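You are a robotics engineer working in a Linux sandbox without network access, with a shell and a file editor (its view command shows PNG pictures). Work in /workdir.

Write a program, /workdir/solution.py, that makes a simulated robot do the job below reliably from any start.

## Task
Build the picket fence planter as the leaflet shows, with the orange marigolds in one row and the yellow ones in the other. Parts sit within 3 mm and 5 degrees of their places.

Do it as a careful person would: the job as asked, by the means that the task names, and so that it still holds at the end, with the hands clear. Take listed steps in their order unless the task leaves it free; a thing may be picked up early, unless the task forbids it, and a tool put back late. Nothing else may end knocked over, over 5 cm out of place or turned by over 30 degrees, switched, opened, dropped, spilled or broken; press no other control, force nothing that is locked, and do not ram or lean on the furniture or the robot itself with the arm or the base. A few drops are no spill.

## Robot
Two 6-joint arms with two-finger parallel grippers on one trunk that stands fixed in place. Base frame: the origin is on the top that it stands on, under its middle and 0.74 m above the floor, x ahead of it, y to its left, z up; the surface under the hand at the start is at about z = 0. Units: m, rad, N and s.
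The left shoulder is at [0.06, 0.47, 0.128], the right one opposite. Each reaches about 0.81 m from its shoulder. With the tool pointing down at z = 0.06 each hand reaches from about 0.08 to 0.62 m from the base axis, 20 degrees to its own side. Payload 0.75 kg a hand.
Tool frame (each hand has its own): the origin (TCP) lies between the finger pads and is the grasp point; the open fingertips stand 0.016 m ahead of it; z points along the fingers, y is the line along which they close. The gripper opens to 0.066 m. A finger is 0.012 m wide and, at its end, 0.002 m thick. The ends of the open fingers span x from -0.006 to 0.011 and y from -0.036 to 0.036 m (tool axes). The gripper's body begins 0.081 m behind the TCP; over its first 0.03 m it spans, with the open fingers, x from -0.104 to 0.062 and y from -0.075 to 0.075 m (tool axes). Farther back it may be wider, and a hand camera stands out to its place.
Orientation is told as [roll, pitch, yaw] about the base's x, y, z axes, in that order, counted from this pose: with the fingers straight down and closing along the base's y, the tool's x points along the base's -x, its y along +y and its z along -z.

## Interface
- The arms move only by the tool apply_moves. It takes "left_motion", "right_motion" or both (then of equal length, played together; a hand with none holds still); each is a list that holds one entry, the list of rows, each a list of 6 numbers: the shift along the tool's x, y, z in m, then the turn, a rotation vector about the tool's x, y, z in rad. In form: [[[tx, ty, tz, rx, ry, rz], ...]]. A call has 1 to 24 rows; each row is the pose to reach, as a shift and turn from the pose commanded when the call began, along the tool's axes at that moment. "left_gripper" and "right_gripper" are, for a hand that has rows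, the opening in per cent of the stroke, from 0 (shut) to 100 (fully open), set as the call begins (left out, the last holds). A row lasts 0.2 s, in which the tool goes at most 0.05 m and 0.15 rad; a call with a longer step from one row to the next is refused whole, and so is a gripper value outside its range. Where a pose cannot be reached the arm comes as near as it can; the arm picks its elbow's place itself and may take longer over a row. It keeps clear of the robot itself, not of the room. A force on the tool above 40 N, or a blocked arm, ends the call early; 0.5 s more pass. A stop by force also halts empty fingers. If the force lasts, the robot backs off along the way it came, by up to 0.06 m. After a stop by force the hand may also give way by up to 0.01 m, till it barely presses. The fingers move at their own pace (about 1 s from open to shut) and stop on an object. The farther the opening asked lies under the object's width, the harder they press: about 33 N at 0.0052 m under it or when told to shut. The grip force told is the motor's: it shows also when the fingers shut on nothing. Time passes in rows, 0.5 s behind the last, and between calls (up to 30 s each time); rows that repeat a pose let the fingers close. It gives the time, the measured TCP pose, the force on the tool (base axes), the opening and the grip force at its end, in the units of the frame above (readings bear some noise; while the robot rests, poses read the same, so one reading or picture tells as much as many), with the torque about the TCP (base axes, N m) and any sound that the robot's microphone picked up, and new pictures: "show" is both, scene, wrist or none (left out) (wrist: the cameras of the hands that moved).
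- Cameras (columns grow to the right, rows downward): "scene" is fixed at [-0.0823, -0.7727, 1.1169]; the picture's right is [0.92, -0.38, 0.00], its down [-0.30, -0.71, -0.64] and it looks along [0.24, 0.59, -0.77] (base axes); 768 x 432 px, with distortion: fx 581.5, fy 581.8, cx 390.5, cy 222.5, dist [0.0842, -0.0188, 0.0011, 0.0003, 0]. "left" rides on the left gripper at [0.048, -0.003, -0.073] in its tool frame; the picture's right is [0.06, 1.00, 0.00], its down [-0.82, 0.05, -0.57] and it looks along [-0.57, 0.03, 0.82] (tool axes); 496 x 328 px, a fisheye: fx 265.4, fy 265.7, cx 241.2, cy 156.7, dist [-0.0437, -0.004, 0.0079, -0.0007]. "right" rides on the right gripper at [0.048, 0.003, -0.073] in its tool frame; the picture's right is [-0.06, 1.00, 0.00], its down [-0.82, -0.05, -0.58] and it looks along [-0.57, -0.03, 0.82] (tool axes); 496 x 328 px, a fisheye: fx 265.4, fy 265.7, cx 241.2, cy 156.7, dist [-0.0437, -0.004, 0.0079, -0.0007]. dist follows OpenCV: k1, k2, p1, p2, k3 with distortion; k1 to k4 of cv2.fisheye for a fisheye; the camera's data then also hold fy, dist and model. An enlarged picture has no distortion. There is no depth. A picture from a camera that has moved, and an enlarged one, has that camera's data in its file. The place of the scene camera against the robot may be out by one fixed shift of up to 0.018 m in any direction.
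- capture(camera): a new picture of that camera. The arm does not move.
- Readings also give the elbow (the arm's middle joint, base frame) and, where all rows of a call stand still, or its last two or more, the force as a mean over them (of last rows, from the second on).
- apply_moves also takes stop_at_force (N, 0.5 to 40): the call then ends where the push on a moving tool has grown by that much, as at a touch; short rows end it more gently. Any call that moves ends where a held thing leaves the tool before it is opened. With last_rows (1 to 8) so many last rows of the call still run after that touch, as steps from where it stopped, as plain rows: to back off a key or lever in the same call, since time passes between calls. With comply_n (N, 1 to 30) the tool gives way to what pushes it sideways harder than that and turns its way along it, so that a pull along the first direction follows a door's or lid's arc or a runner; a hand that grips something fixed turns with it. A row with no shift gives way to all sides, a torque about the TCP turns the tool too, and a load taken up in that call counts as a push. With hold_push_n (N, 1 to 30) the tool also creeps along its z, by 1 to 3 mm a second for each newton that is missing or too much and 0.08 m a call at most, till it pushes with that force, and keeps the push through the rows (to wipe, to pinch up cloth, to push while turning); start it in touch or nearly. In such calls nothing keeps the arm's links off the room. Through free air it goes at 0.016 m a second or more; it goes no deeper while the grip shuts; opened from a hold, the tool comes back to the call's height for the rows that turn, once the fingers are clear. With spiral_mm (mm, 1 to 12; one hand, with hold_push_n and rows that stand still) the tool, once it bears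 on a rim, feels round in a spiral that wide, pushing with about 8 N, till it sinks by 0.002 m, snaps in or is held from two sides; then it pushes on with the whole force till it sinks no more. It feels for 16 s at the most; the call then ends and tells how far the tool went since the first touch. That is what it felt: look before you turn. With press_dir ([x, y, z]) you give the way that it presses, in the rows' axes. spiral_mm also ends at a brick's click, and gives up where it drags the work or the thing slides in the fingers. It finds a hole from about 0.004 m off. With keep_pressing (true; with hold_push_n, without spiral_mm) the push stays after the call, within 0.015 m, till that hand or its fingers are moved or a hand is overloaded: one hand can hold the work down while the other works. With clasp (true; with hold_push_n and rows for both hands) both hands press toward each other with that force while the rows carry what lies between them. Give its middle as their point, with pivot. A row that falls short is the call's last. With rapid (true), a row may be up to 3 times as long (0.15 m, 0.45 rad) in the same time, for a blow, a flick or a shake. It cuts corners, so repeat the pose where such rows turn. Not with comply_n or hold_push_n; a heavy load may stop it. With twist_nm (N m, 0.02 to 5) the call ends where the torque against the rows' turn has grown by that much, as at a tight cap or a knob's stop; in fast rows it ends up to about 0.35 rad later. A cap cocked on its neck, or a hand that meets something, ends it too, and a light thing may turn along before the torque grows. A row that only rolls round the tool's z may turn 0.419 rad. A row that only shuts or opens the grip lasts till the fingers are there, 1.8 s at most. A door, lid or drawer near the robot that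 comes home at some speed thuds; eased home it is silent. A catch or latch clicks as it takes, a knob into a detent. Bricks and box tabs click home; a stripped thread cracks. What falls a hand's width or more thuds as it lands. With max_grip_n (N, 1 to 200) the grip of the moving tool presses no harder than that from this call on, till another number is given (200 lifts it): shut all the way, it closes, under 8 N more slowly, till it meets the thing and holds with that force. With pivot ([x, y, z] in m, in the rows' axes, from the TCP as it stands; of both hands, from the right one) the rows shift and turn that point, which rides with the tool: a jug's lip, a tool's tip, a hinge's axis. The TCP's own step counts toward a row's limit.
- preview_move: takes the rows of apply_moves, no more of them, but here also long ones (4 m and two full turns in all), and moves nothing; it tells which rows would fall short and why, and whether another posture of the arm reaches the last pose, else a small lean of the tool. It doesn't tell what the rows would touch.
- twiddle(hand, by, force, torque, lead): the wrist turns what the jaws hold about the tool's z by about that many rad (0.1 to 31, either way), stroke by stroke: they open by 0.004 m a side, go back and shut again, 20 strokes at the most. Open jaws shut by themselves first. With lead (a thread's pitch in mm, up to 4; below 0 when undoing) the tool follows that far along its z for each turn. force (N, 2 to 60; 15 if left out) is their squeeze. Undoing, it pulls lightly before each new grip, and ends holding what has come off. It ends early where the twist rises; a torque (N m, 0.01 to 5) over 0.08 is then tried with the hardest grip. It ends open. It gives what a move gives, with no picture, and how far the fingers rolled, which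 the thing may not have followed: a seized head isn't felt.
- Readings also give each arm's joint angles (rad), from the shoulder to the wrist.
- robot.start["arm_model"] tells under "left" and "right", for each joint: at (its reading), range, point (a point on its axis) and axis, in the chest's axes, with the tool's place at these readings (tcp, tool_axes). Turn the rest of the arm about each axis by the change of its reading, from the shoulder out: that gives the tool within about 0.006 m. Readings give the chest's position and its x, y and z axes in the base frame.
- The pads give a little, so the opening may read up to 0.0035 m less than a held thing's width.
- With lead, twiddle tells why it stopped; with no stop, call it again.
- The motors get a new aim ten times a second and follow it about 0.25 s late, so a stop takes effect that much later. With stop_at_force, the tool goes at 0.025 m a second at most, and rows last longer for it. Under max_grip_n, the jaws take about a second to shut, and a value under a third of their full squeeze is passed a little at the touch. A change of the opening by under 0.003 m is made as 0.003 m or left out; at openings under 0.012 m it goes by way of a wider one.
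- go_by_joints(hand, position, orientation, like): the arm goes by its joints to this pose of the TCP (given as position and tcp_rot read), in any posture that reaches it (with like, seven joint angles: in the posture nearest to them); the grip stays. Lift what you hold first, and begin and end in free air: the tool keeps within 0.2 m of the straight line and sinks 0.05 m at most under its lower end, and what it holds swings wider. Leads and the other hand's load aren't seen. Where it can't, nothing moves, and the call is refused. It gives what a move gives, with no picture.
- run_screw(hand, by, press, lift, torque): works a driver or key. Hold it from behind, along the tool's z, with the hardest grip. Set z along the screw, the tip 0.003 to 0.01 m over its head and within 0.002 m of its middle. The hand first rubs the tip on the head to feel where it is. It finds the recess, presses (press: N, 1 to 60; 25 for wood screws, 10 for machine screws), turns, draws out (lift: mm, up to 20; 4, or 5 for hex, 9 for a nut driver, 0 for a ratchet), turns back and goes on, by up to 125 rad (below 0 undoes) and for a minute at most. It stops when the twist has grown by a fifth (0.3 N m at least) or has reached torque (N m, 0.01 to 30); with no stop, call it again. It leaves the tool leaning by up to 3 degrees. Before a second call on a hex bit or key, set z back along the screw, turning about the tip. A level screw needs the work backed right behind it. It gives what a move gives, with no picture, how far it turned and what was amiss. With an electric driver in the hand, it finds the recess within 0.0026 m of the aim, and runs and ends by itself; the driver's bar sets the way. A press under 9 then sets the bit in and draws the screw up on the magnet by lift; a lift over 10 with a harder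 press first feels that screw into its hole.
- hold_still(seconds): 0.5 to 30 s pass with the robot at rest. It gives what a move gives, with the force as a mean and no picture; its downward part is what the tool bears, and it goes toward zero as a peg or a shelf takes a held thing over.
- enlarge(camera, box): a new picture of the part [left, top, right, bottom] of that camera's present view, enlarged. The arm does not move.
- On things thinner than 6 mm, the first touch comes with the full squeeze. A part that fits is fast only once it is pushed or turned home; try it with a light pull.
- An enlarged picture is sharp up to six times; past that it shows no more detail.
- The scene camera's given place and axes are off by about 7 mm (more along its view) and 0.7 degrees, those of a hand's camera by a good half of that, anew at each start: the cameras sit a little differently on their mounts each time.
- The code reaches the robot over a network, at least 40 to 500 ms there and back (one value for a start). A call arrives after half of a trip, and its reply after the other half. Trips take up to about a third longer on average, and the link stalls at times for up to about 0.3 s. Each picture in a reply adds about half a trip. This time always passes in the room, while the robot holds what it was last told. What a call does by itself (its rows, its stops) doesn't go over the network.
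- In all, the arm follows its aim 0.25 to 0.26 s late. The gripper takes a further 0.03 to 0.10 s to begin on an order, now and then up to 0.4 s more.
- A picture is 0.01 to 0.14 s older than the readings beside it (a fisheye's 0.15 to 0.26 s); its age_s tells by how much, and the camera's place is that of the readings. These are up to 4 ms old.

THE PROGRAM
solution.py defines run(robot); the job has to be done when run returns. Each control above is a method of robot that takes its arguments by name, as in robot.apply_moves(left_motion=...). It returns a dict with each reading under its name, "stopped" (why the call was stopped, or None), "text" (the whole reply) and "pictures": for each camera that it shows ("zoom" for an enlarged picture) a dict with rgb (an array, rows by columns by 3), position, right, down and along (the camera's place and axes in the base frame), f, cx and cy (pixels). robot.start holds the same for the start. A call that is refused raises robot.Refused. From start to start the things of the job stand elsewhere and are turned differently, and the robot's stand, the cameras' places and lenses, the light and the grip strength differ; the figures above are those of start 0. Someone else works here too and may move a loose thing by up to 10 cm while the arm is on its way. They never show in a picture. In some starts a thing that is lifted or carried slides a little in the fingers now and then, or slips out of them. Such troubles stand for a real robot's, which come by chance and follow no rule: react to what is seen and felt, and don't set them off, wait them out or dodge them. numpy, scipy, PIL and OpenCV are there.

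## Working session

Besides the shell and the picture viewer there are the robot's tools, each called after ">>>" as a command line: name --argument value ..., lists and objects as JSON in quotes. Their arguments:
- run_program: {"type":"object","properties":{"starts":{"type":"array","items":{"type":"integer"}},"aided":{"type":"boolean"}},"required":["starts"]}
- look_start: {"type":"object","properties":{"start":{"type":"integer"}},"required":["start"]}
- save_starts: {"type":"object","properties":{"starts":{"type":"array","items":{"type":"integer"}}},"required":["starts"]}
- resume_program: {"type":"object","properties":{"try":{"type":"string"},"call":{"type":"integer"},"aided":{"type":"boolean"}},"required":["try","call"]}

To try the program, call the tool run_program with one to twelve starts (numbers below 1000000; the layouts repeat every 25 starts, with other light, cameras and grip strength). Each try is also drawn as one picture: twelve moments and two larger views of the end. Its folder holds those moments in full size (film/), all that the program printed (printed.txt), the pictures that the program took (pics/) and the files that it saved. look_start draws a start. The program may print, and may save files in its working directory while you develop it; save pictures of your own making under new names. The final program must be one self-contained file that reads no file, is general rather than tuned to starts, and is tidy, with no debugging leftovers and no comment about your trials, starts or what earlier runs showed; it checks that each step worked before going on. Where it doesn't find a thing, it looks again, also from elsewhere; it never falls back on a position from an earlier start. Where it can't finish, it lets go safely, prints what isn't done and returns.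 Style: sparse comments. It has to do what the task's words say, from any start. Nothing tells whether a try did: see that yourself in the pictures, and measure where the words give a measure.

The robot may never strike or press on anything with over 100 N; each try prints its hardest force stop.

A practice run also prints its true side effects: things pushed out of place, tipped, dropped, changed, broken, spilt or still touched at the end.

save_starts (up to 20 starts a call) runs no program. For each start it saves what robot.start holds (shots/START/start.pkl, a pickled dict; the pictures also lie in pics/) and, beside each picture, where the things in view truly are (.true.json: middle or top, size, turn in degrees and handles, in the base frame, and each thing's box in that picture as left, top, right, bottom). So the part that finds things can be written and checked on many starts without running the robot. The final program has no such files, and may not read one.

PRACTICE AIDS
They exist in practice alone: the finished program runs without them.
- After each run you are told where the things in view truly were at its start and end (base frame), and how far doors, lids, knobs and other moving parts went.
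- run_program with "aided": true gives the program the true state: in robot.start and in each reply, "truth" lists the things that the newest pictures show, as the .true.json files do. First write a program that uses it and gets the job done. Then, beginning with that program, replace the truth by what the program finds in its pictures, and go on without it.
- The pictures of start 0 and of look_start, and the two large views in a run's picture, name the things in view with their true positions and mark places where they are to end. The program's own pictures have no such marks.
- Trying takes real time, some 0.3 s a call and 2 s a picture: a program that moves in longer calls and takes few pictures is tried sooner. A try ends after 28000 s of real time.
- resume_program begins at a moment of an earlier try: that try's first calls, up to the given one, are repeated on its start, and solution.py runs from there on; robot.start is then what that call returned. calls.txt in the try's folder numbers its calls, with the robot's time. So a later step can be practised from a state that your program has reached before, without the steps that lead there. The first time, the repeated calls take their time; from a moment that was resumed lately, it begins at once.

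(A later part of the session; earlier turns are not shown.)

```bash
cd /workdir; cat src/h_job.py
```

```text
# ---------------------------------------------------------------- the job

MOST_ATTEMPTS = 24
OVERVIEW = [(0.30, 0.47, 0.30, 0, -10), (0.44, 0.40, 0.31, 0, 0), (0.42, 0.34, 0.32, 95, -10), (0.40, 0.20, 0.32, 10, 0),
            (0.35, 0.16, 0.33, 75, 10), (0.24, 0.18, 0.33, 40, 0), (0.18, 0.08, 0.30, 15, 0), (0.08, 0.18, 0.32, 10, -15),
            (0.16, 0.24, 0.33, 100, 0), (0.24, 0.38, 0.31, 60, -10)]


class Observer:
    """Moves the hands to look, and keeps the scene up to date."""

    def __init__(self, robot):
        self.scene, self.calibrated, self.setbacks = Scene(robot), False, 0

    def reach(self, arm, q, effort=60):
        route = None if q is None else Room(self.scene, arm).route(q, effort)
        if route:
            arm.travel(route)
        return bool(route)

    def go(self, arm, q):
        if not self.reach(arm, q, 1000):
            raise Trouble(f"the {arm.name} arm finds no way")

    def park(self, arm):
        """Takes an arm to its own side, after the other one if that is in the way."""
        other = self.scene.other(arm)
        q, other_q = (a.solve(pose((0.3, a.side * 0.47, 0.28), DOWN)) for a in (arm, other))
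        if np.abs(q - arm.q).max() > 0.1 and not self.reach(arm, q):
            self.reach(other, other_q, 300)
            self.go(arm, q)

    def open(self, arm):
        if arm.gap < STROKE - 3 * MM:
            arm.jaws(STROKE)

    def view(self, arm, groups, skip, earlier, distance=0.24, zoom=True):
        """Goes to a good place for it and looks at the groups of points; after setbacks, to other places."""
        self.open(arm)
        postures = vantages(self.scene, arm, groups, skip, earlier, distance, 0.05 + 0.25 * min(self.setbacks, 2))
        if not any(self.reach(arm, q) for q in itertools.islice(postures, 8)):
            raise Trouble(f"the {arm.name} arm finds no place to look from")
        return self.scene.look(arm, np.vstack(groups) if zoom else None)

    def views(self, arm, thing, count, distance):
        looks = []
        for _ in range(count):
            looks.append(self.view(arm, [thing.features()], [thing], looks, distance))
        return looks

    def overview(self, arm, stray):
        looks = []
        for station in OVERVIEW:
            for attempt in range(6):
                x, y, z, yaw, pitch = station + rng.normal(size=5) * (0.025, 0.03, 0.015, 20, 6) * (stray or attempt > 0)
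                q = arm.solve(pose((x, arm.side * y, z), rot(EZ * -arm.side * yaw * DEG) @ rot(EY * -pitch * DEG) @ DOWN))
                if q is not None and Room(self.scene, arm).posture(q) > 22 * MM and self.reach(arm, q):
                    looks.append(self.scene.look(arm))
                    break
        self.park(arm)
        return looks

    def find_fingers(self, arm):
        tips, fits = Fingertips(arm.gap), []
        for attempt in range(5):
            if attempt:
                self.reach(arm, arm.solve(pose((0.3, arm.side * 0.45, 0.26), rot(EZ * rng.uniform(-1.2, 1.2)) @ DOWN)))
            sight = Sight(arm.picture(place(arm.pose, tips.points * (1, 0.8, 1))), arm.eye, ())
            fits.append(fit_edges([sight], tips, pose(), (4 * MM, 0.004), 12 * MM))
            best = max(fits, key=lambda fit: fit.share)
            if best.share > 0.7 - 0.07 * attempt:
                arm.eye = inv(best.pose) @ arm.eye
                arm.calibrate(arm.errors)
                return
        raise Trouble(f"the {arm.name} camera does not show the fingers")

    def landmark(self, look, thing, slack=1.0):
        """Finds a thing on the table in one picture; returns the camera's pose in the thing's frame."""
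        scene = self.scene
        sight = scene.sight(look, [thing])
        fit = fit_edges([sight], thing.kind.shape, thing.pose, slack * vec(3 * MM, 3 * MM, MM, 0.005, 0.005, 0.025), slack * 8 * MM)
        fit = fit_edges([sight], thing.kind.shape, fit.pose, (2 * MM, 0.01), 0)
        if fit.share < 0.42 or fit.count < 100:
            return None
        if slack == 1 and thing.strayed(fit.pose) > 1.2 * MM:
            thing.put(level(fit.pose))
        scene.mark(look, thing, fit)
        scene.adjust()
        return inv(fit.pose) @ sight.camera

    def calibrate(self):
        scene, looks = self.scene, []
        for arm in scene.arms:
            arm.calibrate(np.zeros(18))
        for arm in scene.arms:
            self.park(arm)
        stray, scene.marks = scene.leaflet.known, []
        scene.block.forget()
        for arm in scene.arms:
            self.find_fingers(arm)
        for arm in scene.arms:
            for look in self.overview(arm, stray):
                scene.spot_block(look)
                looks.append(look)
        self.take_stock(looks)
        if not (scene.block.known and scene.base.known and scene.marks):
            raise Trouble("the base or the stem block is not found")
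        for arm, holder in zip(scene.arms, scene.holders):
            for thing, count, slack in ((scene.block, 3, 3), (scene.base, 3, 2), (holder, 2, 2)):
                earlier = []
                for _ in range(count * thing.known):
                    earlier.append(self.view(arm, [thing.points(25 * MM)], [thing], earlier))
                    if not (thing is scene.block and scene.spot_block(earlier[-1])):
                        self.landmark(earlier[-1], thing, slack)
            self.park(arm)
        agreed = [(mark.arm, mark.spot) for mark, trust in zip(scene.marks, scene.adjust()) if trust > 0.2]
        if not all((arm, thing.parent) in agreed for arm in scene.arms for thing in (scene.block, scene.base)):
            raise Trouble("the two cameras do not agree on where the base and the stem block are")
        self.take_stock(looks)
        self.calibrated = True

    def find(self, thing, survey):
        scene = self.scene
        if thing not in scene.panels:
            survey.find(thing)
        if thing in scene.parts and not thing.known and thing.last is not None:
            Survey(scene, survey.looks, scene.white_things()).find_fallen(thing)

    def take_stock(self, looks):
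        scene = self.scene
        survey = Survey(scene, looks)
        loose = [t for t in scene.things if not isinstance(t.parent, (Thing, Arm))]
        for thing in loose:
            thing.forget()
        for thing in loose:
            if thing not in scene.flowers:
                self.find(thing, survey)
            if not thing.known and thing not in scene.parts and thing.last is not None:
                thing.put(thing.last)
        for kind in (ORANGE, YELLOW):
            survey.find_flowers(kind, 0.15)

    def search(self):
        """Looks for what is lost: around where it was, and then all over the table."""
        scene = self.scene
        free = [arm for arm in scene.arms if not arm.load]
        for thing in scene.things:
            if thing.parent is None and thing.last is not None:
                middle = place(thing.last, thing.kind.hull.middle) * (1, 1, 0)
                area, looks = middle + 0.1 * circle(12) + 0.03 * EZ, []
                arm = min(free, key=lambda a: norm(a.chain.shoulder - middle))
                self.park(scene.other(arm))
                for _ in range(4):
                    looks.append(self.view(arm, [area], [], looks, 0.3, zoom=False))
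                if thing in scene.flowers:
                    Survey(scene, looks).find_flowers(thing.kind, 0.4)
                else:
                    self.find(thing, Survey(scene, looks))
        if not all(thing.known for thing in (scene.base, *scene.parts)) and len(free) == 2:
            for arm in free:
                self.park(arm)
                self.open(arm)
            self.take_stock([look for arm in free for look in self.overview(arm, True)])

    def refit(self, part, sights, spread, pivot, tries=8, sag=0.0):
        """The part's pose near where it is thought to be, or up to sag below that; else None."""
        guess, fits, back = part.pose, [], inv(part.pose @ pivot)
        shape = part.kind.shape.gripped if part.parent in self.scene.arms else part.kind.shape

        def merit(fit):
            return (fit.share - 0.012 * norm(untwist(back @ fit.pose @ pivot) / spread)) * fit.count ** 0.3

        for attempt in range(tries):
            fits.append(fit_edges(sights, shape, guess, spread, 12 * MM, pivot))
            best = max(fits, key=merit)
            if attempt and best.share > 0.62:
                break
            guess = part.pose @ pivot @ twist(rng.normal(size=6) * spread * min(1 + attempt, 2.5)) @ inv(pivot)
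            if sag and attempt % 3 == 1:
                guess = shifted(part.pose, -sag * (0.618 * (attempt // 3 + 1) % 1) * EZ)
        if part in self.scene.panels:
            fits += [fit_edges(sights, shape, best.pose @ pose(x * EX), spread, 0, pivot) for x in (PICKET_PITCH, -PICKET_PITCH)]
            best = max(fits, key=merit)
        latest = fit_edges(sights[-1:], shape, best.pose, (0.4 * MM, 0.004), 0)
        return best.pose if best.count > 50 and min(best.share, latest.share if latest.count > 30 else 1) > 0.38 else None

    def locate(self, part, looks):
        flower, upright = part in self.scene.flowers, part.pose[2, 2] > 0.999
        spread = vec(3 * MM, 3 * MM, MM, 0.02, 0.005, 0.02) if upright and not flower else np.repeat([3 * MM, 0.04], 3)
        T = self.refit(part, [self.scene.sight(look, [part]) for look in looks], spread, pose(part.kind.hull.middle))
        if T is None:
            in_holder = part.parent in self.scene.holders
            (part.parent if in_holder and self.landmark(looks[-1], part.parent) is None else part).forget()
            raise Trouble(f"the {part.kind.name} is not where it was")
        if flower:
            T = pose(T[:3, 3], swing(part.pose[:3, 2], T[:3, 2]) @ part.pose[:3, :3])
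        part.put(T, part.parent if isinstance(part.parent, Thing) else None)

    def watch(self, arm, parts, looks, move=True):
        """Adds a look at the parts and the base to looks, with the camera's pose in the base's frame."""
        scene, earlier = self.scene, [look for look, _ in looks]
        groups = [np.vstack([part.features() for part in parts]), scene.base.points(20 * MM)]
        for attempt in range(3):
            earlier.append(self.view(arm, groups, [*parts, scene.base], earlier, 0.26) if move or attempt
                           else scene.look(arm, np.vstack(groups)))
            anchor = self.landmark(earlier[-1], scene.base)
            if anchor is not None:
                looks.append((earlier[-1], anchor))
                return
        scene.base.forget()
        raise Trouble("the base is not where it was")

    def measure_load(self, holder, looks, slack=1.0):
        """Refits a held part to looks, each given with the camera's pose in the base's frame, or None."""
        scene, part, sights = self.scene, holder.load, []
        for look, anchor in looks:
            sight = scene.sight(look, [part], None if anchor is None else scene.base.pose @ anchor)
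            sights.append(sight._replace(camera=holder.pose @ inv(holder.tool(look.other_q)) @ sight.camera))
        spread = slack * vec(3 * MM, 1.5 * MM, 3 * MM, 0.02, 0.08, 0.02)
        T = self.refit(part, sights, spread, inv(part.local), int(24 * slack), slack * 25 * MM)
        if T is None:
            raise Trouble(f"the {part.kind.name} is not seen in the hand")
        part.put(T, holder)

    def measure_block(self, looks):
        """The stem block has some play between the ribs of the base."""
        scene = self.scene
        sights = [scene.sight(look, [scene.block], scene.base.pose @ anchor) for look, anchor in looks]
        middle, feet = centred(scene.block, scene.base), BLOCK.hull.feet
        fit = fit_edges(sights, BLOCK.shape, middle, vec(0.6 * MM, 0.6 * MM, 0.1 * MM, 5e-4, 5e-4, 0.008), 2 * MM)
        if fit.share > 0.4 and norm(place(fit.pose, feet) - place(middle, feet), axis=1).max() < 2.4 * MM:
            scene.block.put(fit.pose, scene.base)

    def check(self, watcher, placed, thorough=False):
        """Measures where parts, each given with its seat, have come to rest."""
        scene, looks = self.scene, []
        self.park(scene.other(watcher))
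        for _ in range(3 if thorough else 1):
            self.watch(watcher, [part for part, _ in placed], looks, move=thorough)
        for _ in range(3):
            self.watch(watcher, [part for part, _ in placed], looks)
            if thorough:
                self.measure_block(looks)
            unseen = []
            for part, seat in placed:
                sights = [scene.sight(look, [part], scene.base.pose @ anchor) for look, anchor in looks]
                T = self.refit(part, sights, vec(0.7 * MM, 0.7 * MM, 6 * MM, 0.03, 0.03, 0.01), pose(20 * MM * EZ))
                if T is None:
                    unseen.append(part)
                else:
                    part.put(T, seat.parent)
            placed = [(part, seat) for part, seat in placed if part in unseen or not sits(part, seat)]
            if not placed:
                return
        for part in unseen:
            part.forget()
        raise Trouble(f"the {placed[0][0].kind.name} does not sit in its place")


class Builder(Observer):
    """Takes the parts and puts them in, step by step."""

    def __init__(self, robot):
        super().__init__(robot)
        base, home, slot = self.scene.base, [(-MM, 0)], (POST - PLATE, POST + 15 * MM)
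        self.steps = [(BLOCK, [Seat(base, pose(PLATE * EZ), 3 * MM, POST + 10 * MM, home)]),
                      (LONG, [Seat(base, flat(0, y * MM, 0, PLATE), *slot, home) for y in (42, -42)]),
                      (SHORT, [Seat(base, flat(x * MM, 0, PI / 2, PLATE), *slot, home) for x in (87, -87)])]
        self.planting = Planting(self.scene)

    def close_on(self, arm, part, grip, turn):
        T = part.pose @ turn @ grip.pose
        if abs(arm.gap - grip.opening) > 3 * MM:
            arm.jaws(grip.opening)
        arm.approach(T)
        arm.jaws(0, grip.force)
        if not arm.holds(grip):
            arm.jaws(grip.opening)
            raise Trouble(f"the fingers missed the {part.kind.name}")
        slide = untwist(inv(arm.pose) @ T) * (1, 0, 1, 0, 1, 0)
        part.put(arm.pose @ twist(slide) @ inv(grip.pose), arm)
        arm.load, arm.grip, arm.setbacks = part, grip, 0

    def let_go(self, arm):
        arm.relax()
        arm.jaws(arm.grip.loose)
        arm.load = None
        arm.withdraw(backed(arm.pose, BACK_OFF))

    def pick_up(self, pick, seats):
        scene, part = self.scene, pick.part
        self.park(scene.other(pick.arm))
        looks = self.views(pick.arm, part, 2, 0.2)
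        self.locate(part, looks)
        if any(sits(part, seat) for seat in seats):
            return
        pick = Planner(scene, part.kind, seats, skip=[part]).pick([part])
        if pick is None:
            raise Trouble(f"there is no way to take the {part.kind.name}")
        arm = pick.arm
        part.tried.append((arm, pick.grip))
        self.park(scene.other(arm))
        self.go(arm, arm.solve(backed(part.pose @ pick.turn @ pick.grip.pose, BACK_OFF)))
        self.locate(part, looks + [scene.look(arm, part.points())])
        lift = POST if part.parent in (scene.base, scene.block) else BACK_OFF
        self.close_on(arm, part, pick.grip, pick.turn)
        arm.withdraw(shifted(arm.pose, lift * EZ))

    def hand_over(self, giver, meeting):
        scene, part, taker = self.scene, giver.load, self.scene.other(giver)
        part.tried.append((taker, meeting.grip))
        self.park(taker)
        self.go(giver, meeting.q)
        giver.relax()
        looks = [(look, None) for look in self.views(taker, part, 2, 0.2)]
        self.measure_load(giver, looks)
        self.go(taker, taker.solve(backed(part.pose @ meeting.turn @ meeting.grip.pose, BACK_OFF)))
        self.measure_load(giver, looks + [(scene.look(taker, part.points()), None)], 0.4)
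        self.close_on(taker, part, meeting.grip, meeting.turn)
        taker.haven = None
        self.let_go(giver)
        self.park(giver)

    def set_down(self, arm):
        scene, part = self.scene, arm.load
        self.park(scene.other(arm))
        for seat in itertools.islice(clear_seats(scene, arm), 60):
            placing = Planner(scene, part.kind, [seat]).placing(arm, arm.grip._replace(pose=inv(part.local)))
            if placing.cost < 1.5:
                T = seat.parent.pose @ placing.local @ inv(part.local)
                if T[2, 2] < -0.6 and self.reach(arm, arm.solve(shifted(T, seat.hover * EZ))):
                    arm.glide(shifted(T, placing.stop * EZ), 8 * MM)
                    part.put(seat.parent.pose @ placing.local)
                    self.let_go(arm)
                    return
        raise Trouble(f"there is no place to lay the {part.kind.name} down")

    def insert(self, arm, placing):
        scene, part, seat, watcher, looks = self.scene, arm.load, placing.seat, self.scene.other(arm), []

        def above(height):
            return shifted(seat.parent.pose @ placing.local, height * EZ) @ inv(part.local)

        self.park(watcher)
        self.go(arm, arm.solve(above(seat.hover)))
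        arm.settle(above(seat.hover), tries=2)
        for _ in range(2):
            self.watch(watcher, [part], looks)
        self.measure_load(arm, looks)
        arm.glide(above(seat.entry + 7 * MM), 10 * MM)
        self.watch(watcher, [part], looks, move=False)
        self.measure_load(arm, looks, 0.4)
        feet, height = place(part.local, part.kind.hull.feet), seat.entry + MM
        arm.settle(above(height + 2 * MM), feet, 0.7 * MM, 12)
        arm.settle(above(height), feet, 0.7 * MM, 3)
        arm.settle(above(height), feet, 1.6 * MM, 4)
        while height > placing.stop:
            height = max(placing.stop, height - np.clip(seat.entry + 2 * MM - height, 3 * MM, 8 * MM))
            arm.steer(above(height), free=False)
            lag = arm.miss(above(height), feet)[:, 2].mean()
            at_mouth = height + lag > seat.entry - 5 * MM
            if lag > (7 if at_mouth else 11 if arm.presses else 25) * MM:
                arm.glide(above(seat.hover), start=above(height + lag), free=False)
                raise Trouble(f"the {part.kind.name} does not go in")
        for push in (0, 4, 10, 18):
            if arm.miss(above(height), feet)[:, 2].mean() > 2.5 * MM and not arm.presses:
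                arm.steer(above(height - push * MM), free=False)
        part.put(seat.parent.pose @ placing.local, seat.parent)
        self.let_go(arm)
        scene.base.put(scene.base.pose)
        self.check(watcher, [(part, seat)])

    def deliver(self, arm, seats):
        part = arm.load
        planner, held = Planner(self.scene, part.kind, seats), arm.grip._replace(pose=inv(part.local))
        best = planner.placing(arm, held)
        for more in range(2):
            if best.cost > (more + 1) * (HAND_OVER + 1):
                best = min(best, planner.hand_over(arm, held, more), key=lambda way: way.cost)
        if best.cost == np.inf:
            self.set_down(arm)
        elif isinstance(best, Meeting):
            self.hand_over(arm, best)
        else:
            self.insert(arm, best)

    def head_shift(self, nudge):
        """How far along the nudge's way the hand's camera finds the head from where it was."""
        scene, flower = self.scene, nudge.flower
        sight = scene.sight(scene.look(nudge.arm, flower.features()), [flower])
        spread, pivot = vec(MM, MM, MM, 0.02, 0.02, 1e-4), pose(BLOCK_TOP / 2 * EZ)
        fit = fit_edges([sight], flower.kind.shape, flower.pose, spread, 6 * MM, pivot)
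        if fit.share < 0.35:
            raise Trouble(f"the {flower.kind.name} is not where it was")
        return nudge.way @ place(fit.pose - flower.pose, flower.kind.shape.heart * EZ)

    def nudge(self, nudge):
        """Closes the jaws step by step, till one finger has pushed the head far enough."""
        arm = nudge.arm
        nudge.flower.nudged += 1
        self.park(self.scene.other(arm))
        self.open(arm)
        self.go(arm, arm.solve(backed(nudge.pose, BACK_OFF)))
        arm.approach(shifted(nudge.pose, nudge.way * self.head_shift(nudge)))
        goal = self.head_shift(nudge) + nudge.travel
        for opening in np.arange(STROKE - 2 * JAW_STEP, 2 * Stalk.BALL[0], -JAW_STEP):
            arm.jaws(opening, FEATHER)
            if self.head_shift(nudge) > goal:
                break
        arm.jaws(STROKE)
        arm.withdraw(backed(arm.pose, BACK_OFF))

    def finish(self):
        """Rights the flowers that lean too far, and looks the planter over."""
        scene, placed = self.scene, list(self.placed().items())
        planted = [(part, seat) for part, seat in placed if part in scene.flowers]
        watcher = min(scene.arms, key=lambda arm: norm(arm.chain.shoulder - scene.base.pose[:3, 3]))
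        while True:
            self.check(watcher, planted, thorough=True)
            leans = [Lean(scene, *pair) for pair in planted]
            nudges = [nudge for nudge in (lean.nudge(leans) for lean in leans) if nudge]
            if not nudges:
                break
            tightest = max(nudges, key=lambda nudge: (nudge.flower.kind is YELLOW, nudge.cost))
            self.nudge(tightest)
            watcher = tightest.arm
        if any(lean.miss > TOLERANCE for lean in leans):
            print("Not done: a marigold still leans too far")
        self.check(watcher, [pair for pair in placed if scene.block not in pair], thorough=True)

    def placed(self):
        """The parts that sit in their places, each with its seat."""
        steps = self.steps + [(kind, self.planting.seats) for kind in Planting.KINDS]
        return {part: seat for kind, seats in steps for seat in seats for part in self.scene.parts
                if part.kind is kind and part.known and seat.parent.known and sits(part, seat)}

    def loose(self, *kinds):
        placed = self.placed()
        return [part for kind in kinds for part in self.scene.parts if part.kind is kind and part.known and part not in placed]

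    def due(self):
        """The kind of part that the leaflet asks for next and its seats; None when all is built."""
        for kind, seats in self.steps:
            empty = [seat for seat in seats
                     if not any(part.kind is kind and part.known and sits(part, seat) for part in self.scene.parts)]
            if empty:
                return kind, empty
        return self.planting.next()

    def in_the_way(self):
        """Flowers that lie where the planter will stand, or that it would shut in."""
        scene = self.scene
        coming = [(shape, scene.base.pose) for shape in (FENCE, BLOOMS)]
        for flower in self.loose(ORANGE, YELLOW):
            planner = Planner(scene, flower.kind, coming=coming)
            if (FENCE.distance(place(inv(scene.base.pose), flower.points(3 * MM))).min() < 3 * MM
                    or not any(pick.cost < 2 for arm in scene.arms for pick in planner.picks(flower, arm))
                    and norm(flower.points().mean(axis=0) - scene.base.pose[:3, 3]) < 0.2):
                yield flower

    def move_aside(self, flowers):
        """Lays the first of the flowers that can be taken on a free part of the table."""
        for flower in flowers:
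            pick = Planner(self.scene, flower.kind).pick([flower])
            if pick:
                self.pick_up(pick, ())
                self.set_down(flower.parent)
                return True
        return False

    def advance(self):
        """Does the next piece of work; tells whether there was any."""
        scene = self.scene
        if not (scene.base.known and scene.block.known):
            raise Trouble("the base or the stem block is not found")
        for part, seat in self.placed().items():
            if part.parent not in scene.arms:
                part.put(part.pose, seat.parent)
        if self.due() is None:
            self.finish()
            return False
        kind, seats = self.due()
        holder = next((arm for arm in scene.arms if arm.load), None)
        if holder and holder.load.kind is kind and holder.setbacks % 5 < 4:
            self.deliver(holder, seats)
        elif holder:
            self.set_down(holder)
        elif not (kind is BLOCK and self.move_aside(self.in_the_way())):
            self.fetch(kind, seats)
        return True

    def fetch(self, kind, seats):
        parts = self.loose(kind)
        if not parts:
            raise Trouble(f"no {kind.name} is found")
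        pick = Planner(self.scene, kind, seats, skip=parts).pick(parts)
        if pick:
            self.pick_up(pick, seats)
        elif not self.move_aside(flower for flower in self.loose(ORANGE, YELLOW) for part in parts
                                 if kind.hull.distance(place(inv(part.pose), flower.points())).min() < 40 * MM):
            parts[0].forget()
            raise Trouble(f"there is no way to take the {kind.name}")

    def recover(self):
        """Brings the hands into free air, finds out what they still hold and looks for what is lost."""
        scene = self.scene
        for arm in scene.arms:
            if arm.load and arm.load.parent is not arm:
                self.let_go(arm)
            elif arm.load:
                arm.setbacks += 1
                arm.jaws(0, arm.grip.force)
                if not arm.holds(arm.grip) and arm.gap < 2 * MM:
                    arm.load.forget()
                    arm.load = None
        for arm in sorted(scene.arms, key=lambda a: (a.load is not None, a.adrift)):
            haven, arm.haven = arm.haven, None
            if haven is not None and norm(haven[:3, 3] - arm.pose[:3, 3]) > 8 * MM:
                arm.glide(haven, free=False)
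            if arm.adrift or scene.other(arm).adrift:
                self.park(arm)
            if arm.adrift:
                arm.realign()
        if not self.calibrated:
            self.calibrate()
        if not all(thing.known for thing in (scene.base, *scene.parts)):
            self.search()

    def build(self):
        """Works on till the planter stands, or till one part has taken too many attempts."""
        attempts, most_placed, troubled = 0, 0, True
        while attempts < MOST_ATTEMPTS:
            try:
                if troubled:
                    self.recover()
                troubled = False
                if not self.advance():
                    return True
            except Trouble as trouble:
                print("Setback:", trouble)
                troubled = True
                self.setbacks += 1
            attempts += 1
            if len(self.placed()) > most_placed:
                attempts, self.setbacks, most_placed = 0, 0, len(self.placed())
        return False

    def leave(self):
        for work, arm in itertools.product((self.set_down, self.park), self.scene.arms):
            try:
                if arm.load or work == self.park:
                    work(arm)
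            except Trouble as trouble:
                print("Not done:", trouble)


def run(robot):
    builder = Builder(robot)
    if not builder.build():
        missing = [part.kind.name for part in builder.scene.parts if part not in builder.placed()]
        print("Not done:", "still to be put in: " + ", ".join(missing) if missing else "the last look over the planter")
    builder.leave()
```

```bash
cd /workdir; sed -n 770,900p runs/055_start242/dbg.txt | cut -c1-210
```

```text
1833 c931      steer glide z 140.7 [-0.9 -0.5 -1. ] [ -2.  -5.   3. -11. -18.  12.] [20. -7.] [18. 15.  9.  8.]
1834 c932      steer glide z 134.5 [-0.2 -0.6  0.1] [ -2.  -6.   3. -15. -18.  17.] [18. -7.] [18. 16.  8.  8.]
1837 c935 jaws -> left gap 60.0 cpu 0.0
1839 c937 jaws -> left gap 55.9 cpu 0.0
1841 c939 jaws -> left gap 52.1 cpu 0.0
1842 c941 jaws -> left gap 66.1 cpu 0.0
1844 c942      steer glide z 142.1 [-0.8 -2.3 -6.3] [  1.  -8.   7. -16. -16.  17.] [-28.   6.] [18. 16.  8.  8.]
1845 c943      steer glide z 148.2 [-0.1 -0.9 -6.4] [  2.  -8.  10. -17. -15.  18.] [-29.   3.] [18. 16.  8.  8.]
1846 c944      steer glide z 154.4 [-0.   0.8 -6.5] [  2.  -6.   8. -15. -12.  17.] [-28.   6.] [18. 16.  8.  8.]
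1848 c945      steer glide z 160.5 [-0.4  0.2 -6.4] [  3.  -4.   5. -12.  -9.  16.] [-30.   5.] [18. 16.  8.  8.]
1849 c946      steer glide z 166.7 [ 0.7  0.7 -8.2] [ 3. -5.  1. -8. -5. 12.] [-26.   7.] [18. 16.  8.  8.]
1849 c946 NUDGE O5 l cost 5.7 (0, 0.2, 48, 0.3) travel 7.0 [-0.2 -0.1] [-0.  -0.   7.7]
1854 c948   mark base sh 0.72 n 616 [-0.1  0.1 -0.1  2.3  0.2 -1.4] 
1859 c950   mark base sh 0.76 n 461 [ 0.4  0.3  0.3  1.1 -0.9  0.2] 
1863 c952   mark base sh 0.79 n 522 [-0.5 -0.3  0.1  0.2  0.9 -0.7] 
1872 c955   mark base sh 0.63 n 329 [-0.1  0.3 -0.4  3.3  1.1  0.8] 
1872 c955   check orange marigold OK sh 0.76 n 342 last 0.80/75 tries 2 [-0.  -0.1 -0.5 -1.7 -0.3 -0. ] fit086.jpg
1872 c955   check orange marigold OK sh 0.78 n 337 last 0.74/86 tries 2 [  1.1  -0.2  -0.2  -1.2 -11.1   0. ] fit087.jpg
1872 c955   check orange marigold OK sh 0.76 n 335 last 0.71/84 tries 2 [ -0.3  -0.9  -0.2 -62.6 -28.4  -0. ] fit088.jpg
1872 c955   check yellow marigold OK sh 0.71 n 296 last 0.75/61 tries 2 [-0.6  0.9 -0.5  7.5  5.8 -0. ] fit089.jpg
1872 c955   check yellow marigold OK sh 0.76 n 277 last 0.97/48 tries 2 [-0.2 -0.1 -0.4 -0.8  2.7  0. ] fit090.jpg
1872 c955   check yellow marigold OK sh 0.77 n 276 last 0.98/48 tries 2 [ 0.5 -0.  -0.4  1.6 -5.6 -0. ] fit091.jpg
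1872 c955 check -> SEATED ALL cpu 3.0
1872 c955 LEAN O3(0.1,-5.5|0.1,-0.9)3.57 O4(-1.3,-5.6|0.1,-0.9)3.71 O5(-2.0,5.6|0.1,-0.9)2.97 Y0(-4.3,0.6|0.1,-1.0)2.12 Y1(-3.9,4.3|0.1,-0.9)2.68 Y2(4.1,0.7|0.1,-0.9)2.08
1885 c959      steer settle z 160.3 [1.8 1.  0.3] [ 1. -3.  3.  1. -8. -1.] [9. 2.] [23. 12.  7.  5.]
1886 c960      steer settle z 160.3 [0.9 0.6 0.5] [ 1. -6.  4.  2. -6. -2.] [11. -7.] [23. 12.  7.  5.]
1888 c961      steer glide z 151.1 [-0.8  0.2 -1.1] [  0. -10.   3.   2.  -8.  -4.] [19.  7.] [23. 13.  7.  5.]
1889 c962      steer glide z 142.0 [-0.9  0.9  1. ] [ -1.  -9.   2.   0. -10.  -2.] [13. -4.] [23. 13.  7.  5.]
1890 c963      steer glide z 132.9 [-0.6  1.  -0. ] [ -1. -11.   6.  -2. -15.  -0.] [13. -5.] [23. 13.  7.  5.]
1891 c964      steer settle z 132.9 [ 0.9  0.8 -0.8] [ -2. -19.   8.  -1. -16.  -3.] [-11.   7.] [23. 13.  7.  6.]
1892 c965      steer settle z 132.9 [ 0.6  0.5 -1.4] [ -2. -23.  11.  -1. -17.  -3.] [-21.   6.] [23. 13.  7.  6.]
1895 c968 jaws -> right gap 58.9 cpu 0.0
1897 c970 jaws -> right gap 54.7 cpu 0.0
1899 c972 jaws -> right gap 54.0 cpu 0.0
1901 c974 jaws -> right gap 49.8 cpu 0.0
1903 c976 jaws -> right gap 46.0 cpu 0.0
1905 c978 jaws -> right gap 41.8 cpu 0.0
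1907 c980 jaws -> right gap 65.7 cpu 0.0
1908 c981      steer glide z 140.9 [0.3 0.4 0.2] [ -2. -21.  11.  -1. -13.  -4.] [-26.   3.] [23. 13.  7.  6.]
1910 c982      steer glide z 150.0 [ 0.3  0.3 -1.2] [ -2. -17.  11.  -1. -10.  -4.] [-32.  -3.] [23. 13.  7.  6.]
1911 c983      steer glide z 159.1 [ 0.3  0.4 -2.3] [ -2. -13.   7.  -1.  -6.  -4.] [-31.   1.] [23. 13.  7.  6.]
1912 c984      steer glide z 168.3 [-0.1 -0.7 -4.8] [ -1. -11.   4.  -2.  -3.  -5.] [-30. -10.] [23. 13.  7.  6.]
1913 c985      steer glide z 177.4 [ 0.1 -0.5 -5.1] [ -1. -12.   7.  -1.  -4.  -6.] [-30. -10.] [23. 13.  7.  6.]
1913 c985 NUDGE O5 r cost 9.0 (1, 0.0, -24, 0.0) travel 6.8 [-0.  -0.1] [0.  0.1 6.2 6.3 6.2 7.3]
1917 c987   mark base sh 0.63 n 419 [ 0.1  0.   0.1 -0.3  1.6  0.7] 
1921 c989   mark base sh 0.64 n 464 [-0.1  0.2  0.6 -0.1  0.  -0.8] 
1925 c991   mark base sh 0.69 n 523 [-1.3  0.6 -0.7  0.8  8.2  4.1] 
1931 c993   mark base sh 0.65 n 217 [ 1.3 -0.8  5.2 -3.8  1.1 -3.8] 
1931 c993   check orange marigold OK sh 0.60 n 321 last 0.65/59 tries 8 [ 0.1  0.4  0.3  4.1 -0.2  0. ] fit092.jpg
1931 c993   check orange marigold OK sh 0.57 n 344 last 0.54/83 tries 8 [ 0.2  1.7  0.3 15.5 -1.2 11.9] fit093.jpg
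1931 c993   check orange marigold OK sh 0.54 n 356 last 0.58/93 tries 8 [  3.1   1.6   0.6  38.  -79.9   4.2] fit094.jpg
1931 c993   check yellow marigold OK sh 0.60 n 215 last 0.62/40 tries 8 [-0.5  0.5  0.4  8.1  7.7 -5.9] fit095.jpg
1931 c993   check yellow marigold OK sh 0.65 n 222 last 0.85/48 tries 2 [  0.7   0.9   0.4  15.8 -11.3  -0. ] fit096.jpg
1931 c993   check yellow marigold OK sh 0.66 n 260 last 0.84/48 tries 2 [ 0.1  0.6  0.5 10.6 -4.9 -0. ] fit097.jpg
1939 c995   mark base sh 0.67 n 468 [-0.6 -1.2 -0.3 -5.6  1.1  0.5] 
1939 c995   check yellow marigold OK sh 0.63 n 273 last 0.56/52 tries 2 [ 0.   0.  -0.  -0.6  3.2  0. ] fit098.jpg
1943 c997   mark base sh 0.62 n 252 [ 0.9  1.6 -0.2  6.3  0.2 -0.2] 
1943 c997   check yellow marigold OK sh 0.62 n 334 last 0.59/59 tries 2 [-0.1 -0.1  0.1 -2.9  1.4  0. ] fit099.jpg
1943 c997 TROUBLE the yellow marigold does not sit in its place ['advance', 'finish', '_check', 'check']
1943 c997 pick -> None cpu 0.3
1943 c997 pick -> None cpu 0.3
1943 c997 TROUBLE there is no way to take the yellow marigold ['run', 'run', 'build', 'advance', 'fetch']
1943 c997 search ['yellow marigold']
1966 c1005 find_flowers -> [0.05] cpu 0.1
2043 c1048 find -> leaflet sh [0.72 0.31 0.14] (array([696., -22.,   0.]), array([0., 0., 1.])) cpu 2.0
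2043 c1048 find -> base sh [0.51] (array([444., -53.,   0.]), array([0., 0., 1.])) cpu 2.3
2043 c1048 find -> long panel holder sh [0.78] (array([461., 264.,   0.]), array([0., 0., 1.])) cpu 0.5
2043 c1048 find -> short panel holder sh [0.69 0.17 0.14] (array([ 402., -339.,    0.]), array([0., 0., 1.])) cpu 0.4
2043 c1048 find -> flower stand sh [0.88 0.82] (array([348., 107.,   0.]), array([0., 0., 1.])) cpu 0.5
2043 c1048 find -> flower stand sh [0.82] (array([ 346., -223.,    0.]), array([0., 0., 1.])) cpu 0.2
2043 c1048 find -> carton sh [0.77 0.37 0.13] (array([ 719., -582.,    0.]), array([0., 0., 1.])) cpu 0.7
2043 c1048 find_flowers -> [] cpu 0.0
2043 c1048 find_flowers -> [0.54] cpu 0.2
2043 c1048 pick -> left yellow marigold cost 3.39 tip[ 3.  0. 92.] z[ 0.57  0.   -0.82] x[0.8 0.  0.6] w30 at [467. -30.  15.] cpu 0.4
2062 c1052   locate yellow marigold OK sh 0.79 n 100 last 0.64/50 tries 2 [  9.    8.    1.2  78.5 -94.6  55.2] fit100.jpg
2062 c1052 pick -> left yellow marigold cost 3.32 tip[ 3.  0. 92.] z[ 0.57  0.   -0.82] x[-0.8  0.  -0.6] w30 at [459. -38.  13.] cpu 0.4
2068 c1054   locate yellow marigold OK sh 0.64 n 182 last 0.49/82 tries 2 [  3.   -0.4   0.4  -3.1 -32.1  -0.1] fit101.jpg
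2070 c1055 jaws -> left gap 50.2 cpu 0.0
2071 c1056      steer settle z 125.4 [-1.2  1.7 -1.2] [  2.  -2.   7.  -8. -15.   5.] [ 10. -11.] [18. 14.  9.  8.]
2072 c1057      steer settle z 125.4 [-1.5  0.4 -0. ] [  3.  -1.   1. -10. -17.  10.] [16.  1.] [18. 15.  9.  8.]
2073 c1058      steer settle z 125.4 [-0.9  0.   0.1] [  4.  -1.  -1. -11. -16.  11.] [14. -5.] [18. 15.  9.  8.]
2075 c1059      steer glide z 117.9 [1.8 1.6 0.7] [  1.  -1.  -2. -10. -18.   9.] [16. -7.] [18. 15.  9.  8.]
2076 c1060      steer glide z 110.3 [ 0.7 -0.7  0.3] [  0.  -2.   2. -11. -21.  12.] [15. -9.] [18. 15.  9.  8.]
2077 c1061      steer glide z 102.7 [-0.1 -0.3  0.1] [ -0.  -5.   2. -13. -22.  15.] [19. -7.] [18. 16.  8.  8.]
2081 c1063 jaws -> left gap 26.2 cpu 0.0
2082 c1064      steer glide z 22.9 [ 0.6 -0.2 -5.8] [  0.  -4.   3. -13. -18.  14.] [-29. -12.] [18. 16.  8.  8.]
2083 c1065      steer glide z 32.9 [-0.6 -0.4 -7.1] [  1.  -8.   3. -10. -14.  10.] [-21. -10.] [18. 16.  8.  8.]
2084 c1066      steer glide z 42.9 [-1.7 -0.8 -4.4] [  1.  -9.   3.  -6. -12.   6.] [-23. -11.] [18. 16.  8.  8.]
2086 c1067      steer glide z 52.9 [-1.7  0.5 -5.7] [  2.  -7.   3.  -4. -11.   4.] [-28. -11.] [18. 16.  8.  8.]
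2087 c1068      steer glide z 62.9 [-1.1  0.4 -6.4] [ 2. -8.  1. -2. -8.  2.] [-24. -10.] [18. 16.  8.  8.]
2087 c1068 insert left cost 0.18 stop 8 at [12. 18.  0.]
2093 c1070      steer settle z 96.1 [-0.4  0.  -1.9] [  1.  -9.  11.  -0. -18.  -0.] [15. -7.] [18. 16.  8.  8.]
2099 c1072   mark base sh 0.59 n 561 [ 1.2 -0.2  1.  -7.2 -3.4 -0.1] 
2104 c1074   mark base sh 0.65 n 298 [-0.4 -0.5  1.1 -2.2 -0.4  0.9] 
2104 c1074   measure_load yellow marigold OK sh 0.69 n 211 last 0.72/106 tries 2 [  -4.9  -11.2    1.3 -116.2   51.6  -28.8] fit102.jpg
2106 c1075      steer glide z 85.3 [-1.8 -0.6 -1.4] [  0. -14.  13.   3. -21.  -3.] [-4.  8.] [18. 16.  8.  8.]
2108 c1076      steer glide z 75.1 [-1.6 -0.2 -2.8] [ -0. -13.  11.   7. -20.  -8.] [-16.   7.] [18. 16.  8.  8.]
2109 c1077      steer glide z 65.1 [-1.4 -0.3  1.1] [ -0. -11.  11.  10. -22. -12.] [10.  8.] [18. 16.  8.  8.]
2110 c1078      steer glide z 55.1 [-0.5 -0.4  2. ] [ -0.  -8.   9.  10. -23. -14.] [15. 10.] [18. 16.  8.  8.]
2110 c1079   mark base sh 0.63 n 312 [-0.3 -0.2  0.7 -6.3 -2.   2. ] 
2110 c1079   measure_load yellow marigold OK sh 0.66 n 303 last 0.67/96 tries 2 [-0.4 -0.5 -0.1 -5.8 11.8  1.4] fit103.jpg
2112 c1080      steer settle z 51.1 [-1.2 -0.8 -4.9] [ -1.  -8.   4.  13. -18. -15.] [-11.   8.] [18. 16.  8.  8.]
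2113 c1081      steer settle z 51.1 [ 0.7 -0.5  0.3] [  0. -10.   7.   9. -19. -11.] [-10.  -9.] [18. 16.  8.  8.]
2114 c1082      steer settle z 51.1 [-0.5 -0.7 -0.7] [  2.  -9.   8.   7. -18. -10.] [-21.   6.] [19. 16.  8.  8.]
2115 c1083      steer settle z 51.1 [-1.4 -0.7 -1.8] [  3.  -5.   5.   6. -16.  -9.] [-13.  -2.] [19. 16.  8.  8.]
2116 c1084      steer settle z 51.1 [-1.3 -0.7 -1.6] [  4.  -4.   2.   6. -14.  -7.] [-6. -7.] [19. 16.  8.  8.]
2117 c1085      steer settle z 51.1 [-0.3 -0.2 -1.2] [  5.  -5.  -0.   6. -12.  -8.] [-2. -7.] [19. 16.  8.  8.]
2119 c1086      steer insert z 46.1 [0.9 0.8 1.5] [  4.  -7.  -0.   6. -15. -10.] [12. 10.] [19. 16.  8.  8.]
2120 c1087 !! None ['left hand out of reach, approached as far as the arm can: row 1 (row 1: the arm would meet the other arm; short by 0.005 m and 0.0 rad)']
2120 c1087 TROUBLE the left arm stopped: out of reach ['insert', 'follow', 'play']
2121 c1088 jaws -> left gap 26.2 cpu 0.0
2137 c1092 insert left cost 0.01 stop 8 at [12. 18.  0.]
2145 c1095      steer settle z 96.1 [-0.4  0.9 -5.5] [ -0. -13.   2.   0.  -8.  -2.] [  4. -10.] [19. 16.  9.  8.]
2146 c1096      steer settle z 96.1 [-1.6  0.  -2.5] [ -1. -15.   3.   5.  -7.  -6.] [ -9. -12.] [19. 16. 10.  8.]
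2153 c1099   mark base sh 0.64 n 257 [ 0.2  1.1  0.1  2.4 -0.8 -2.5] 
2160 c1101   mark base sh 0.68 n 385 [ 0.6 -0.5  0.  -0.8 -4.  -0.5] 
2160 c1101   measure_load yellow marigold OK sh 0.67 n 200 last 0.77/98 tries 2 [-2.6  0.6  0.6 -1.7 24.6  1.4] fit104.jpg
2162 c1102      steer glide z 88.4 [-0.8  1.7 -4.8] [ -1. -20.  -1.   4.  -8.  -5.] [-4.  9.] [19. 16. 10.  8.]
2163 c1103      steer glide z 80.1 [-0.3  0.7 -2.9] [ -1. -26.  -1.   2. -11.  -2.] [-13.   8.] [19. 16. 10.  8.]
2164 c1104      steer glide z 71.8 [-0.8 -0.3 -3.6] [ -1. -23.  -1.   4. -10.  -3.] [-28.   5.] [21. 16. 10.  7.]
2165 c1105      steer glide z 63.4 [-0.6 -0.9 -1.6] [ -1. -24.  -2.   8. -10.  -6.] [-18.   7.] [21. 16. 10.  7.]
2166 c1106      steer glide z 55.1 [ 1.4  1.2 -0.5] [ -1. -25.  -2.   6. -10.  -8.] [-3.  6.] [21. 16. 10.  7.]
2166 c1107   mark base sh 0.67 n 377 [-0.8 -0.3  0.1 -0.1  2.8 -0.1] 
2166 c1107   measure_load yellow marigold OK sh 0.59 n 259 last 0.74/60 tries 9 [  1.    0.   -0.    2.7 -10.8  -1.8] fit105.jpg
2168 c1108      steer settle z 51.1 [ 1.4 -0.4  2.1] [ -1. -22.  -4.   0.  -5.  -1.] [15. -9.] [21. 16. 10.  7.]
2169 c1109      steer settle z 51.1 [ 0.1 -1.3  1.8] [  0. -20.  -9.  -3.   0.   3.] [16. -4.] [21. 16. 10.  7.]
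2170 c1110      steer settle z 51.1 [-0.8 -0.8  1. ] [  1. -21.  -7.  -3.  -2.   5.] [16. -8.] [21. 16.  9.  7.]
2171 c1111      steer settle z 51.1 [-0.5 -0.6  0.9] [  2. -21.  -3.  -4.  -6.   7.] [-7.  5.] [21. 16.  9.  7.]
2172 c1112      steer settle z 51.1 [-0.6  0.2 -2.5] [  3. -26.  -6.  -6.  -6.  10.] [-1. 11.] [21. 16.  9.  8.]
2174 c1113      steer settle z 51.1 [-0.1  0.1 -2. ] [  3. -25.  -9.  -6.  -3.   9.] [-16.  -4.] [21. 16.  9.  8.]
2175 c1114      steer settle z 51.1 [ 0.2 -0.5  0.1] [  3. -20.  -6.  -3.  -2.   6.] [-21. -13.] [21. 16. 10.  8.]
```

```bash
cd /workdir; sed -n 150,258p src/g_plan.py; grep -n "def sits" -A16 src/*.py; cat dev/x4.py
```

```text
        self.scene, self.planned_at = scene, pose()
        self.seats = [Seat(scene.block, pose(hole - BLOCK_TOP * EZ), BLOCK_TOP, BLOCK_TOP + 48 * MM, stops) for hole in HOLES]

    @cache
    def effort(self, hole, colour, planted):
        scene, kind = self.scene, self.KINDS[colour]
        coming = [(self.KINDS[c].hull, scene.block.pose @ self.seats[h].local) for h, c in planted]
        planner = Planner(scene, kind, [self.seats[hole]], coming, scene.flowers)
        costs = []
        for arm in scene.arms:
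            costs.append(9.0)
            for grip in sorted(kind.grips, key=lambda g: g.cost):
                if grip.pose[2, 2] < 0 and grip.cost + 0.5 < costs[-1]:
                    costs[-1] = min(costs[-1], grip.cost + planner.placing(arm, grip).cost)
        return min(costs) + 0.3 * min(max(costs), 4)

    def choices(self, planted, layout):
        """The flowers that may come next, each with the least effort to finish after it."""
        wanted = layout - planted
        return [(self.effort(*step, planted) + min(self.choices(planted | {step}, layout), default=[0])[0], step)
                for step in wanted if step[1] == min(colour for _, colour in wanted)]

    def next(self):
        """The kind of flower that is due and its holes; None when all are in."""
        if norm(place(self.scene.block.pose, HOLES) - place(self.planned_at, HOLES), axis=1).max() > 15 * MM:
            self.planned_at = self.scene.block.pose
            self.effort.cache_clear()
        standing = {(hole, self.KINDS[1] is flower.kind) for hole, seat in enumerate(self.seats)
                    for flower in self.scene.flowers if flower.known and sits(flower, seat)}
        most = max(len(layout & standing) for layout in self.LAYOUTS)
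        choices = sorted(choice for layout in self.LAYOUTS if len(layout & standing) == most
                         for choice in self.choices(layout & standing, layout))
        if not choices:
            return None
        holes = {hole for effort, (hole, _) in choices if effort < choices[0][0] + 0.6}
        return self.KINDS[choices[0][1][1]], [self.seats[hole] for hole in sorted(holes)]


class Lean:
    """How a flower leans in its square hole, in the block's axes, and how to right it."""
    STANCES = sorted((5 * aside ** 2 + 0.2 * tilt ** 2 + abs(slant) + 0.02 * (5 - depth) ** 2, aside, tilt, slant, depth)
                     for aside in (0, 0.2, -0.2, 0.4, 0.55) for tilt in np.arange(-72, 73, 12) * DEG
                     for slant in (0, 0.2, -0.2, 0.4, -0.4) for depth in (5, 1, -2))

    def __init__(self, scene, flower, seat):
        self.scene, self.flower, self.hole = scene, flower, scene.block.pose @ seat.local
        self.heart = place(flower.pose, flower.kind.shape.heart * EZ)
        self.shift = (inv(centred(scene.block, scene.base) @ seat.local) @ self.hole)[:2, 3]
        height = flower.kind.shape.heart - BLOCK_TOP
        self.full, self.lever = HOLE_PLAY + HOLE_SLOPE * height, (flower.kind.hull.middle[2] - BLOCK_TOP) / height
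        self.head = np.clip(place(inv(self.hole), self.heart)[:2], -self.full, self.full)
        self.miss, self.on_wall = self.miss_with(self.head), np.abs(self.head) > 0.7 * self.full
        self.leeway = np.interp(flower.nudged, (2, 6), ((2.5 if flower.kind is ORANGE else 2.8) * MM, TOLERANCE))

    def miss_with(self, head):
        """How far the flower's middle is from its hole, or from that hole's place in a centred block."""
        middle = self.lever * head + (1 - self.lever) * HOLE_PLAY * np.sign(head)
        return max(norm(middle), norm(middle + self.shift))

    def aim(self, axis):
        """A head stays put a little past upright; short of that, only while it rests on the other wall."""
        short, over = self.head.copy(), self.head.copy()
        short[axis], over[axis] = -self.shift[axis], -0.38 * self.full * np.sign(self.head[axis])
        return short if axis and self.on_wall[0] and self.miss_with(over) > self.leeway else over

    def stance(self, room, axis, push):
        """The best pose in which one closing finger gives the head this push while the camera sees it."""
        arm, best = room.arm, Nudge(np.inf, *[None] * 5)
        to_wall, play = np.sign(self.head[1 - axis]) * self.hole[:3, 1 - axis], JAW_PLAY + rng.uniform(0, JAW_STEP / 2)
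        rim, blockers = self.heart + Stalk.BALL[0] * circle(12), self.scene.blockers([self.flower])
        for (cost, aside, tilt, slant, depth), roll in itertools.product(self.STANCES, HALF_TURNS):
            cost += rng.uniform(0, 0.5 * max(self.flower.nudged - 1, 0))
            if cost < best.cost:
                way = np.cos(aside) * unit(push) + np.sin(aside) * to_wall
                R = rot(way * tilt) @ frame(-EZ, cross(EZ, way)) @ rot(EX * slant)
                T = pose(self.heart + push + play * way, R) @ roll @ pose((depth * MM - FINGERTIP) * EZ)
                cost += strain(room, [(backed(T, by), STROKE) for by in (0, 20 * MM, BACK_OFF)] + [(T, 42 * MM)])
                if cost < best.cost and in_sight(Sight(arm.lens, T @ arm.eye, blockers), rim).mean() > 0.7:
                    best = Nudge(cost, arm, self.flower, T, way, way @ push - OVERRUN)
        return best

    def nudge(self, leans):
        """The next push, if one is needed and can be given: along the row first, where its neighbours give way a little."""
        scene, options = self.scene, []
        if self.miss < self.leeway or self.flower.nudged >= MOST_NUDGES:
            return None
        row = [lean for lean in leans if lean.flower.kind is self.flower.kind]
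        upright = [(lean.flower.kind.hull, lean.hole) for lean in row if lean is not self]
        for arm, axis in itertools.product(scene.arms, (0, 1)):
            push, left = self.hole[:3, :2] @ (self.aim(axis) - self.head), self.miss_with(self.aim(axis))
            if (self.on_wall[axis] or left < self.miss - 0.1 * MM) and norm(push) > 2 * MM:
                best = self.stance(Room(scene, arm, [lean.flower for lean in row], True, upright), axis, push)
                options.append(best._replace(cost=best.cost + (left > self.leeway) * (5 + 4 * axis)))
        return min((nudge for nudge in options if nudge.cost < np.inf), key=lambda nudge: nudge.cost, default=None)


def clear_seats(scene, arm):
    """Free places on the table where the arm can lay its load down; the roomiest first."""
    kind, held, room = arm.load.kind, inv(arm.load.local), Room(scene, arm, alone=True)
    rest = min(kind.rests, key=lambda T: min((T @ turn @ held)[2, 2] for turn in kind.turns))
    spots = [(arm.chain.shoulder * (1, 1, 0) + out * heading(-arm.side * yaw * DEG), -arm.side * yaw * DEG)
             for out in (0.36, 0.4, 0.32, 0.44, 0.28, 0.48) for yaw in range(-10, 100, 8)]
    site = (scene.base.pose if scene.base.known else scene.base.last)[:3, 3]
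    for berth, turn in itertools.product((50, 35, 20), (0, 0.8, -0.8, 1.6, -1.6)):
        for spot, yaw in spots:
            T = flat(*spot[:2], yaw + turn)
            if (abs(spot[1]) < 0.5 and norm(spot - site) > 0.22
                    and room.around(place(T @ rest, kind.hull.skin(12 * MM)), berth * MM, -1) > 0):
                yield Seat(Spot(T), rest, 0, BACK_OFF, [(3 * MM, 0)])
src/g_plan.py:17:def sits(part, seat):
src/g_plan.py-18-    off = nearest(inv(seat.parent.pose @ seat.local) @ part.pose, part.kind.turns, pose())
src/g_plan.py-19-    mouth = part.kind.hull.feet + seat.entry * EZ
src/g_plan.py-20-    return norm(place(off, mouth) - mouth, axis=1).max() < TOLERANCE and off[2, 2] > np.cos(5.5 * DEG)
src/g_plan.py-21-
src/g_plan.py-22-
src/g_plan.py-23-def centred(block, base):
src/g_plan.py-24-    return nearest(base.pose @ pose(PLATE * EZ), HALF_TURNS, block.pose)
src/g_plan.py-25-
src/g_plan.py-26-
src/g_plan.py-27-def strain(room, stations, floor=0.0):
src/g_plan.py-28-    """The cost of passing through stations, each a tool pose and an opening; infinite if barred."""
src/g_plan.py-29-    arm, postures, space = room.arm, [], FAR
src/g_plan.py-30-    for T, _ in stations:
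src/g_plan.py-31-        postures.append(arm.solve(T))
src/g_plan.py-32-        if postures[-1] is None or np.abs(postures[-1] - postures[0]).max() > 1.2:
src/g_plan.py-33-            return np.inf

def _leans(s):
    P=s.placed();return [Lean(s.scene,f,P[f]) for f in sorted((f for f in s.scene.flowers if f in P),key=lambda f:(f.kind is YELLOW,[x is P[f] for x in s.planting.seats].index(True)))]
def _nm(s,f): return 'OY'[f.kind is YELLOW]+str([x is s.placed().get(f) for x in s.planting.seats].index(True))
_ck=Observer.check
def _check(s,w,p,thorough=False):
    _ck(s,w,p,thorough)
    if thorough:
        dbg('LEAN',' '.join('%s(%.1f,%.1f|%.1f,%.1f)%.2f'%(_nm(s,l.flower),*place(inv(l.hole)@l.flower.pose,l.flower.kind.shape.heart*EZ)[:2]/MM,*l.shift/MM,l.miss/MM) for l in _leans(s)))
        dump(s.scene,'ck%d.pkl'%_S['n'])
Observer.check=_check
_hs=Builder.head_shift
def _h(s,n):
    r=_hs(s,n);_S['hs'].append(r/MM);return r
Builder.head_shift=_h
_ng=Builder.nudge
def _note(s,n):
    w=np.abs(n.way@s.scene.block.pose[:3,:2]);return (int(w[1]>w[0]),round(float(np.arcsin(w.min())),2),round(float(np.arcsin(n.pose[2,0])/DEG)),round(float(n.pose[2,1]),1))
def _n(s,n):
    _S['hs']=[];_ng(s,n);h=np.array(_S['hs'])
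    dbg('NUDGE',_nm(s,n.flower),n.arm.name[0],'cost %.1f'%n.cost,_note(s,n),'travel %.1f'%(n.travel/MM),h[:2].round(1),(h[2:]-h[1]).round(1))
Builder.nudge=_n
_lv=Builder.leave
def _leave(b):
    _lv(b);sc=b.scene;looks=[]
    if not all(f.known for f in sc.flowers): return
    groups=[np.vstack([f.features() for f in sc.flowers]),sc.base.points(20*MM)]
    for a in sc.arms:
        for k in range(8):
            try: looks.append(b.view(a,groups,[*sc.flowers,sc.base],looks,0.25))
            except Trouble as t: print(t)
        b.park(a)
Builder.leave=_leave
```

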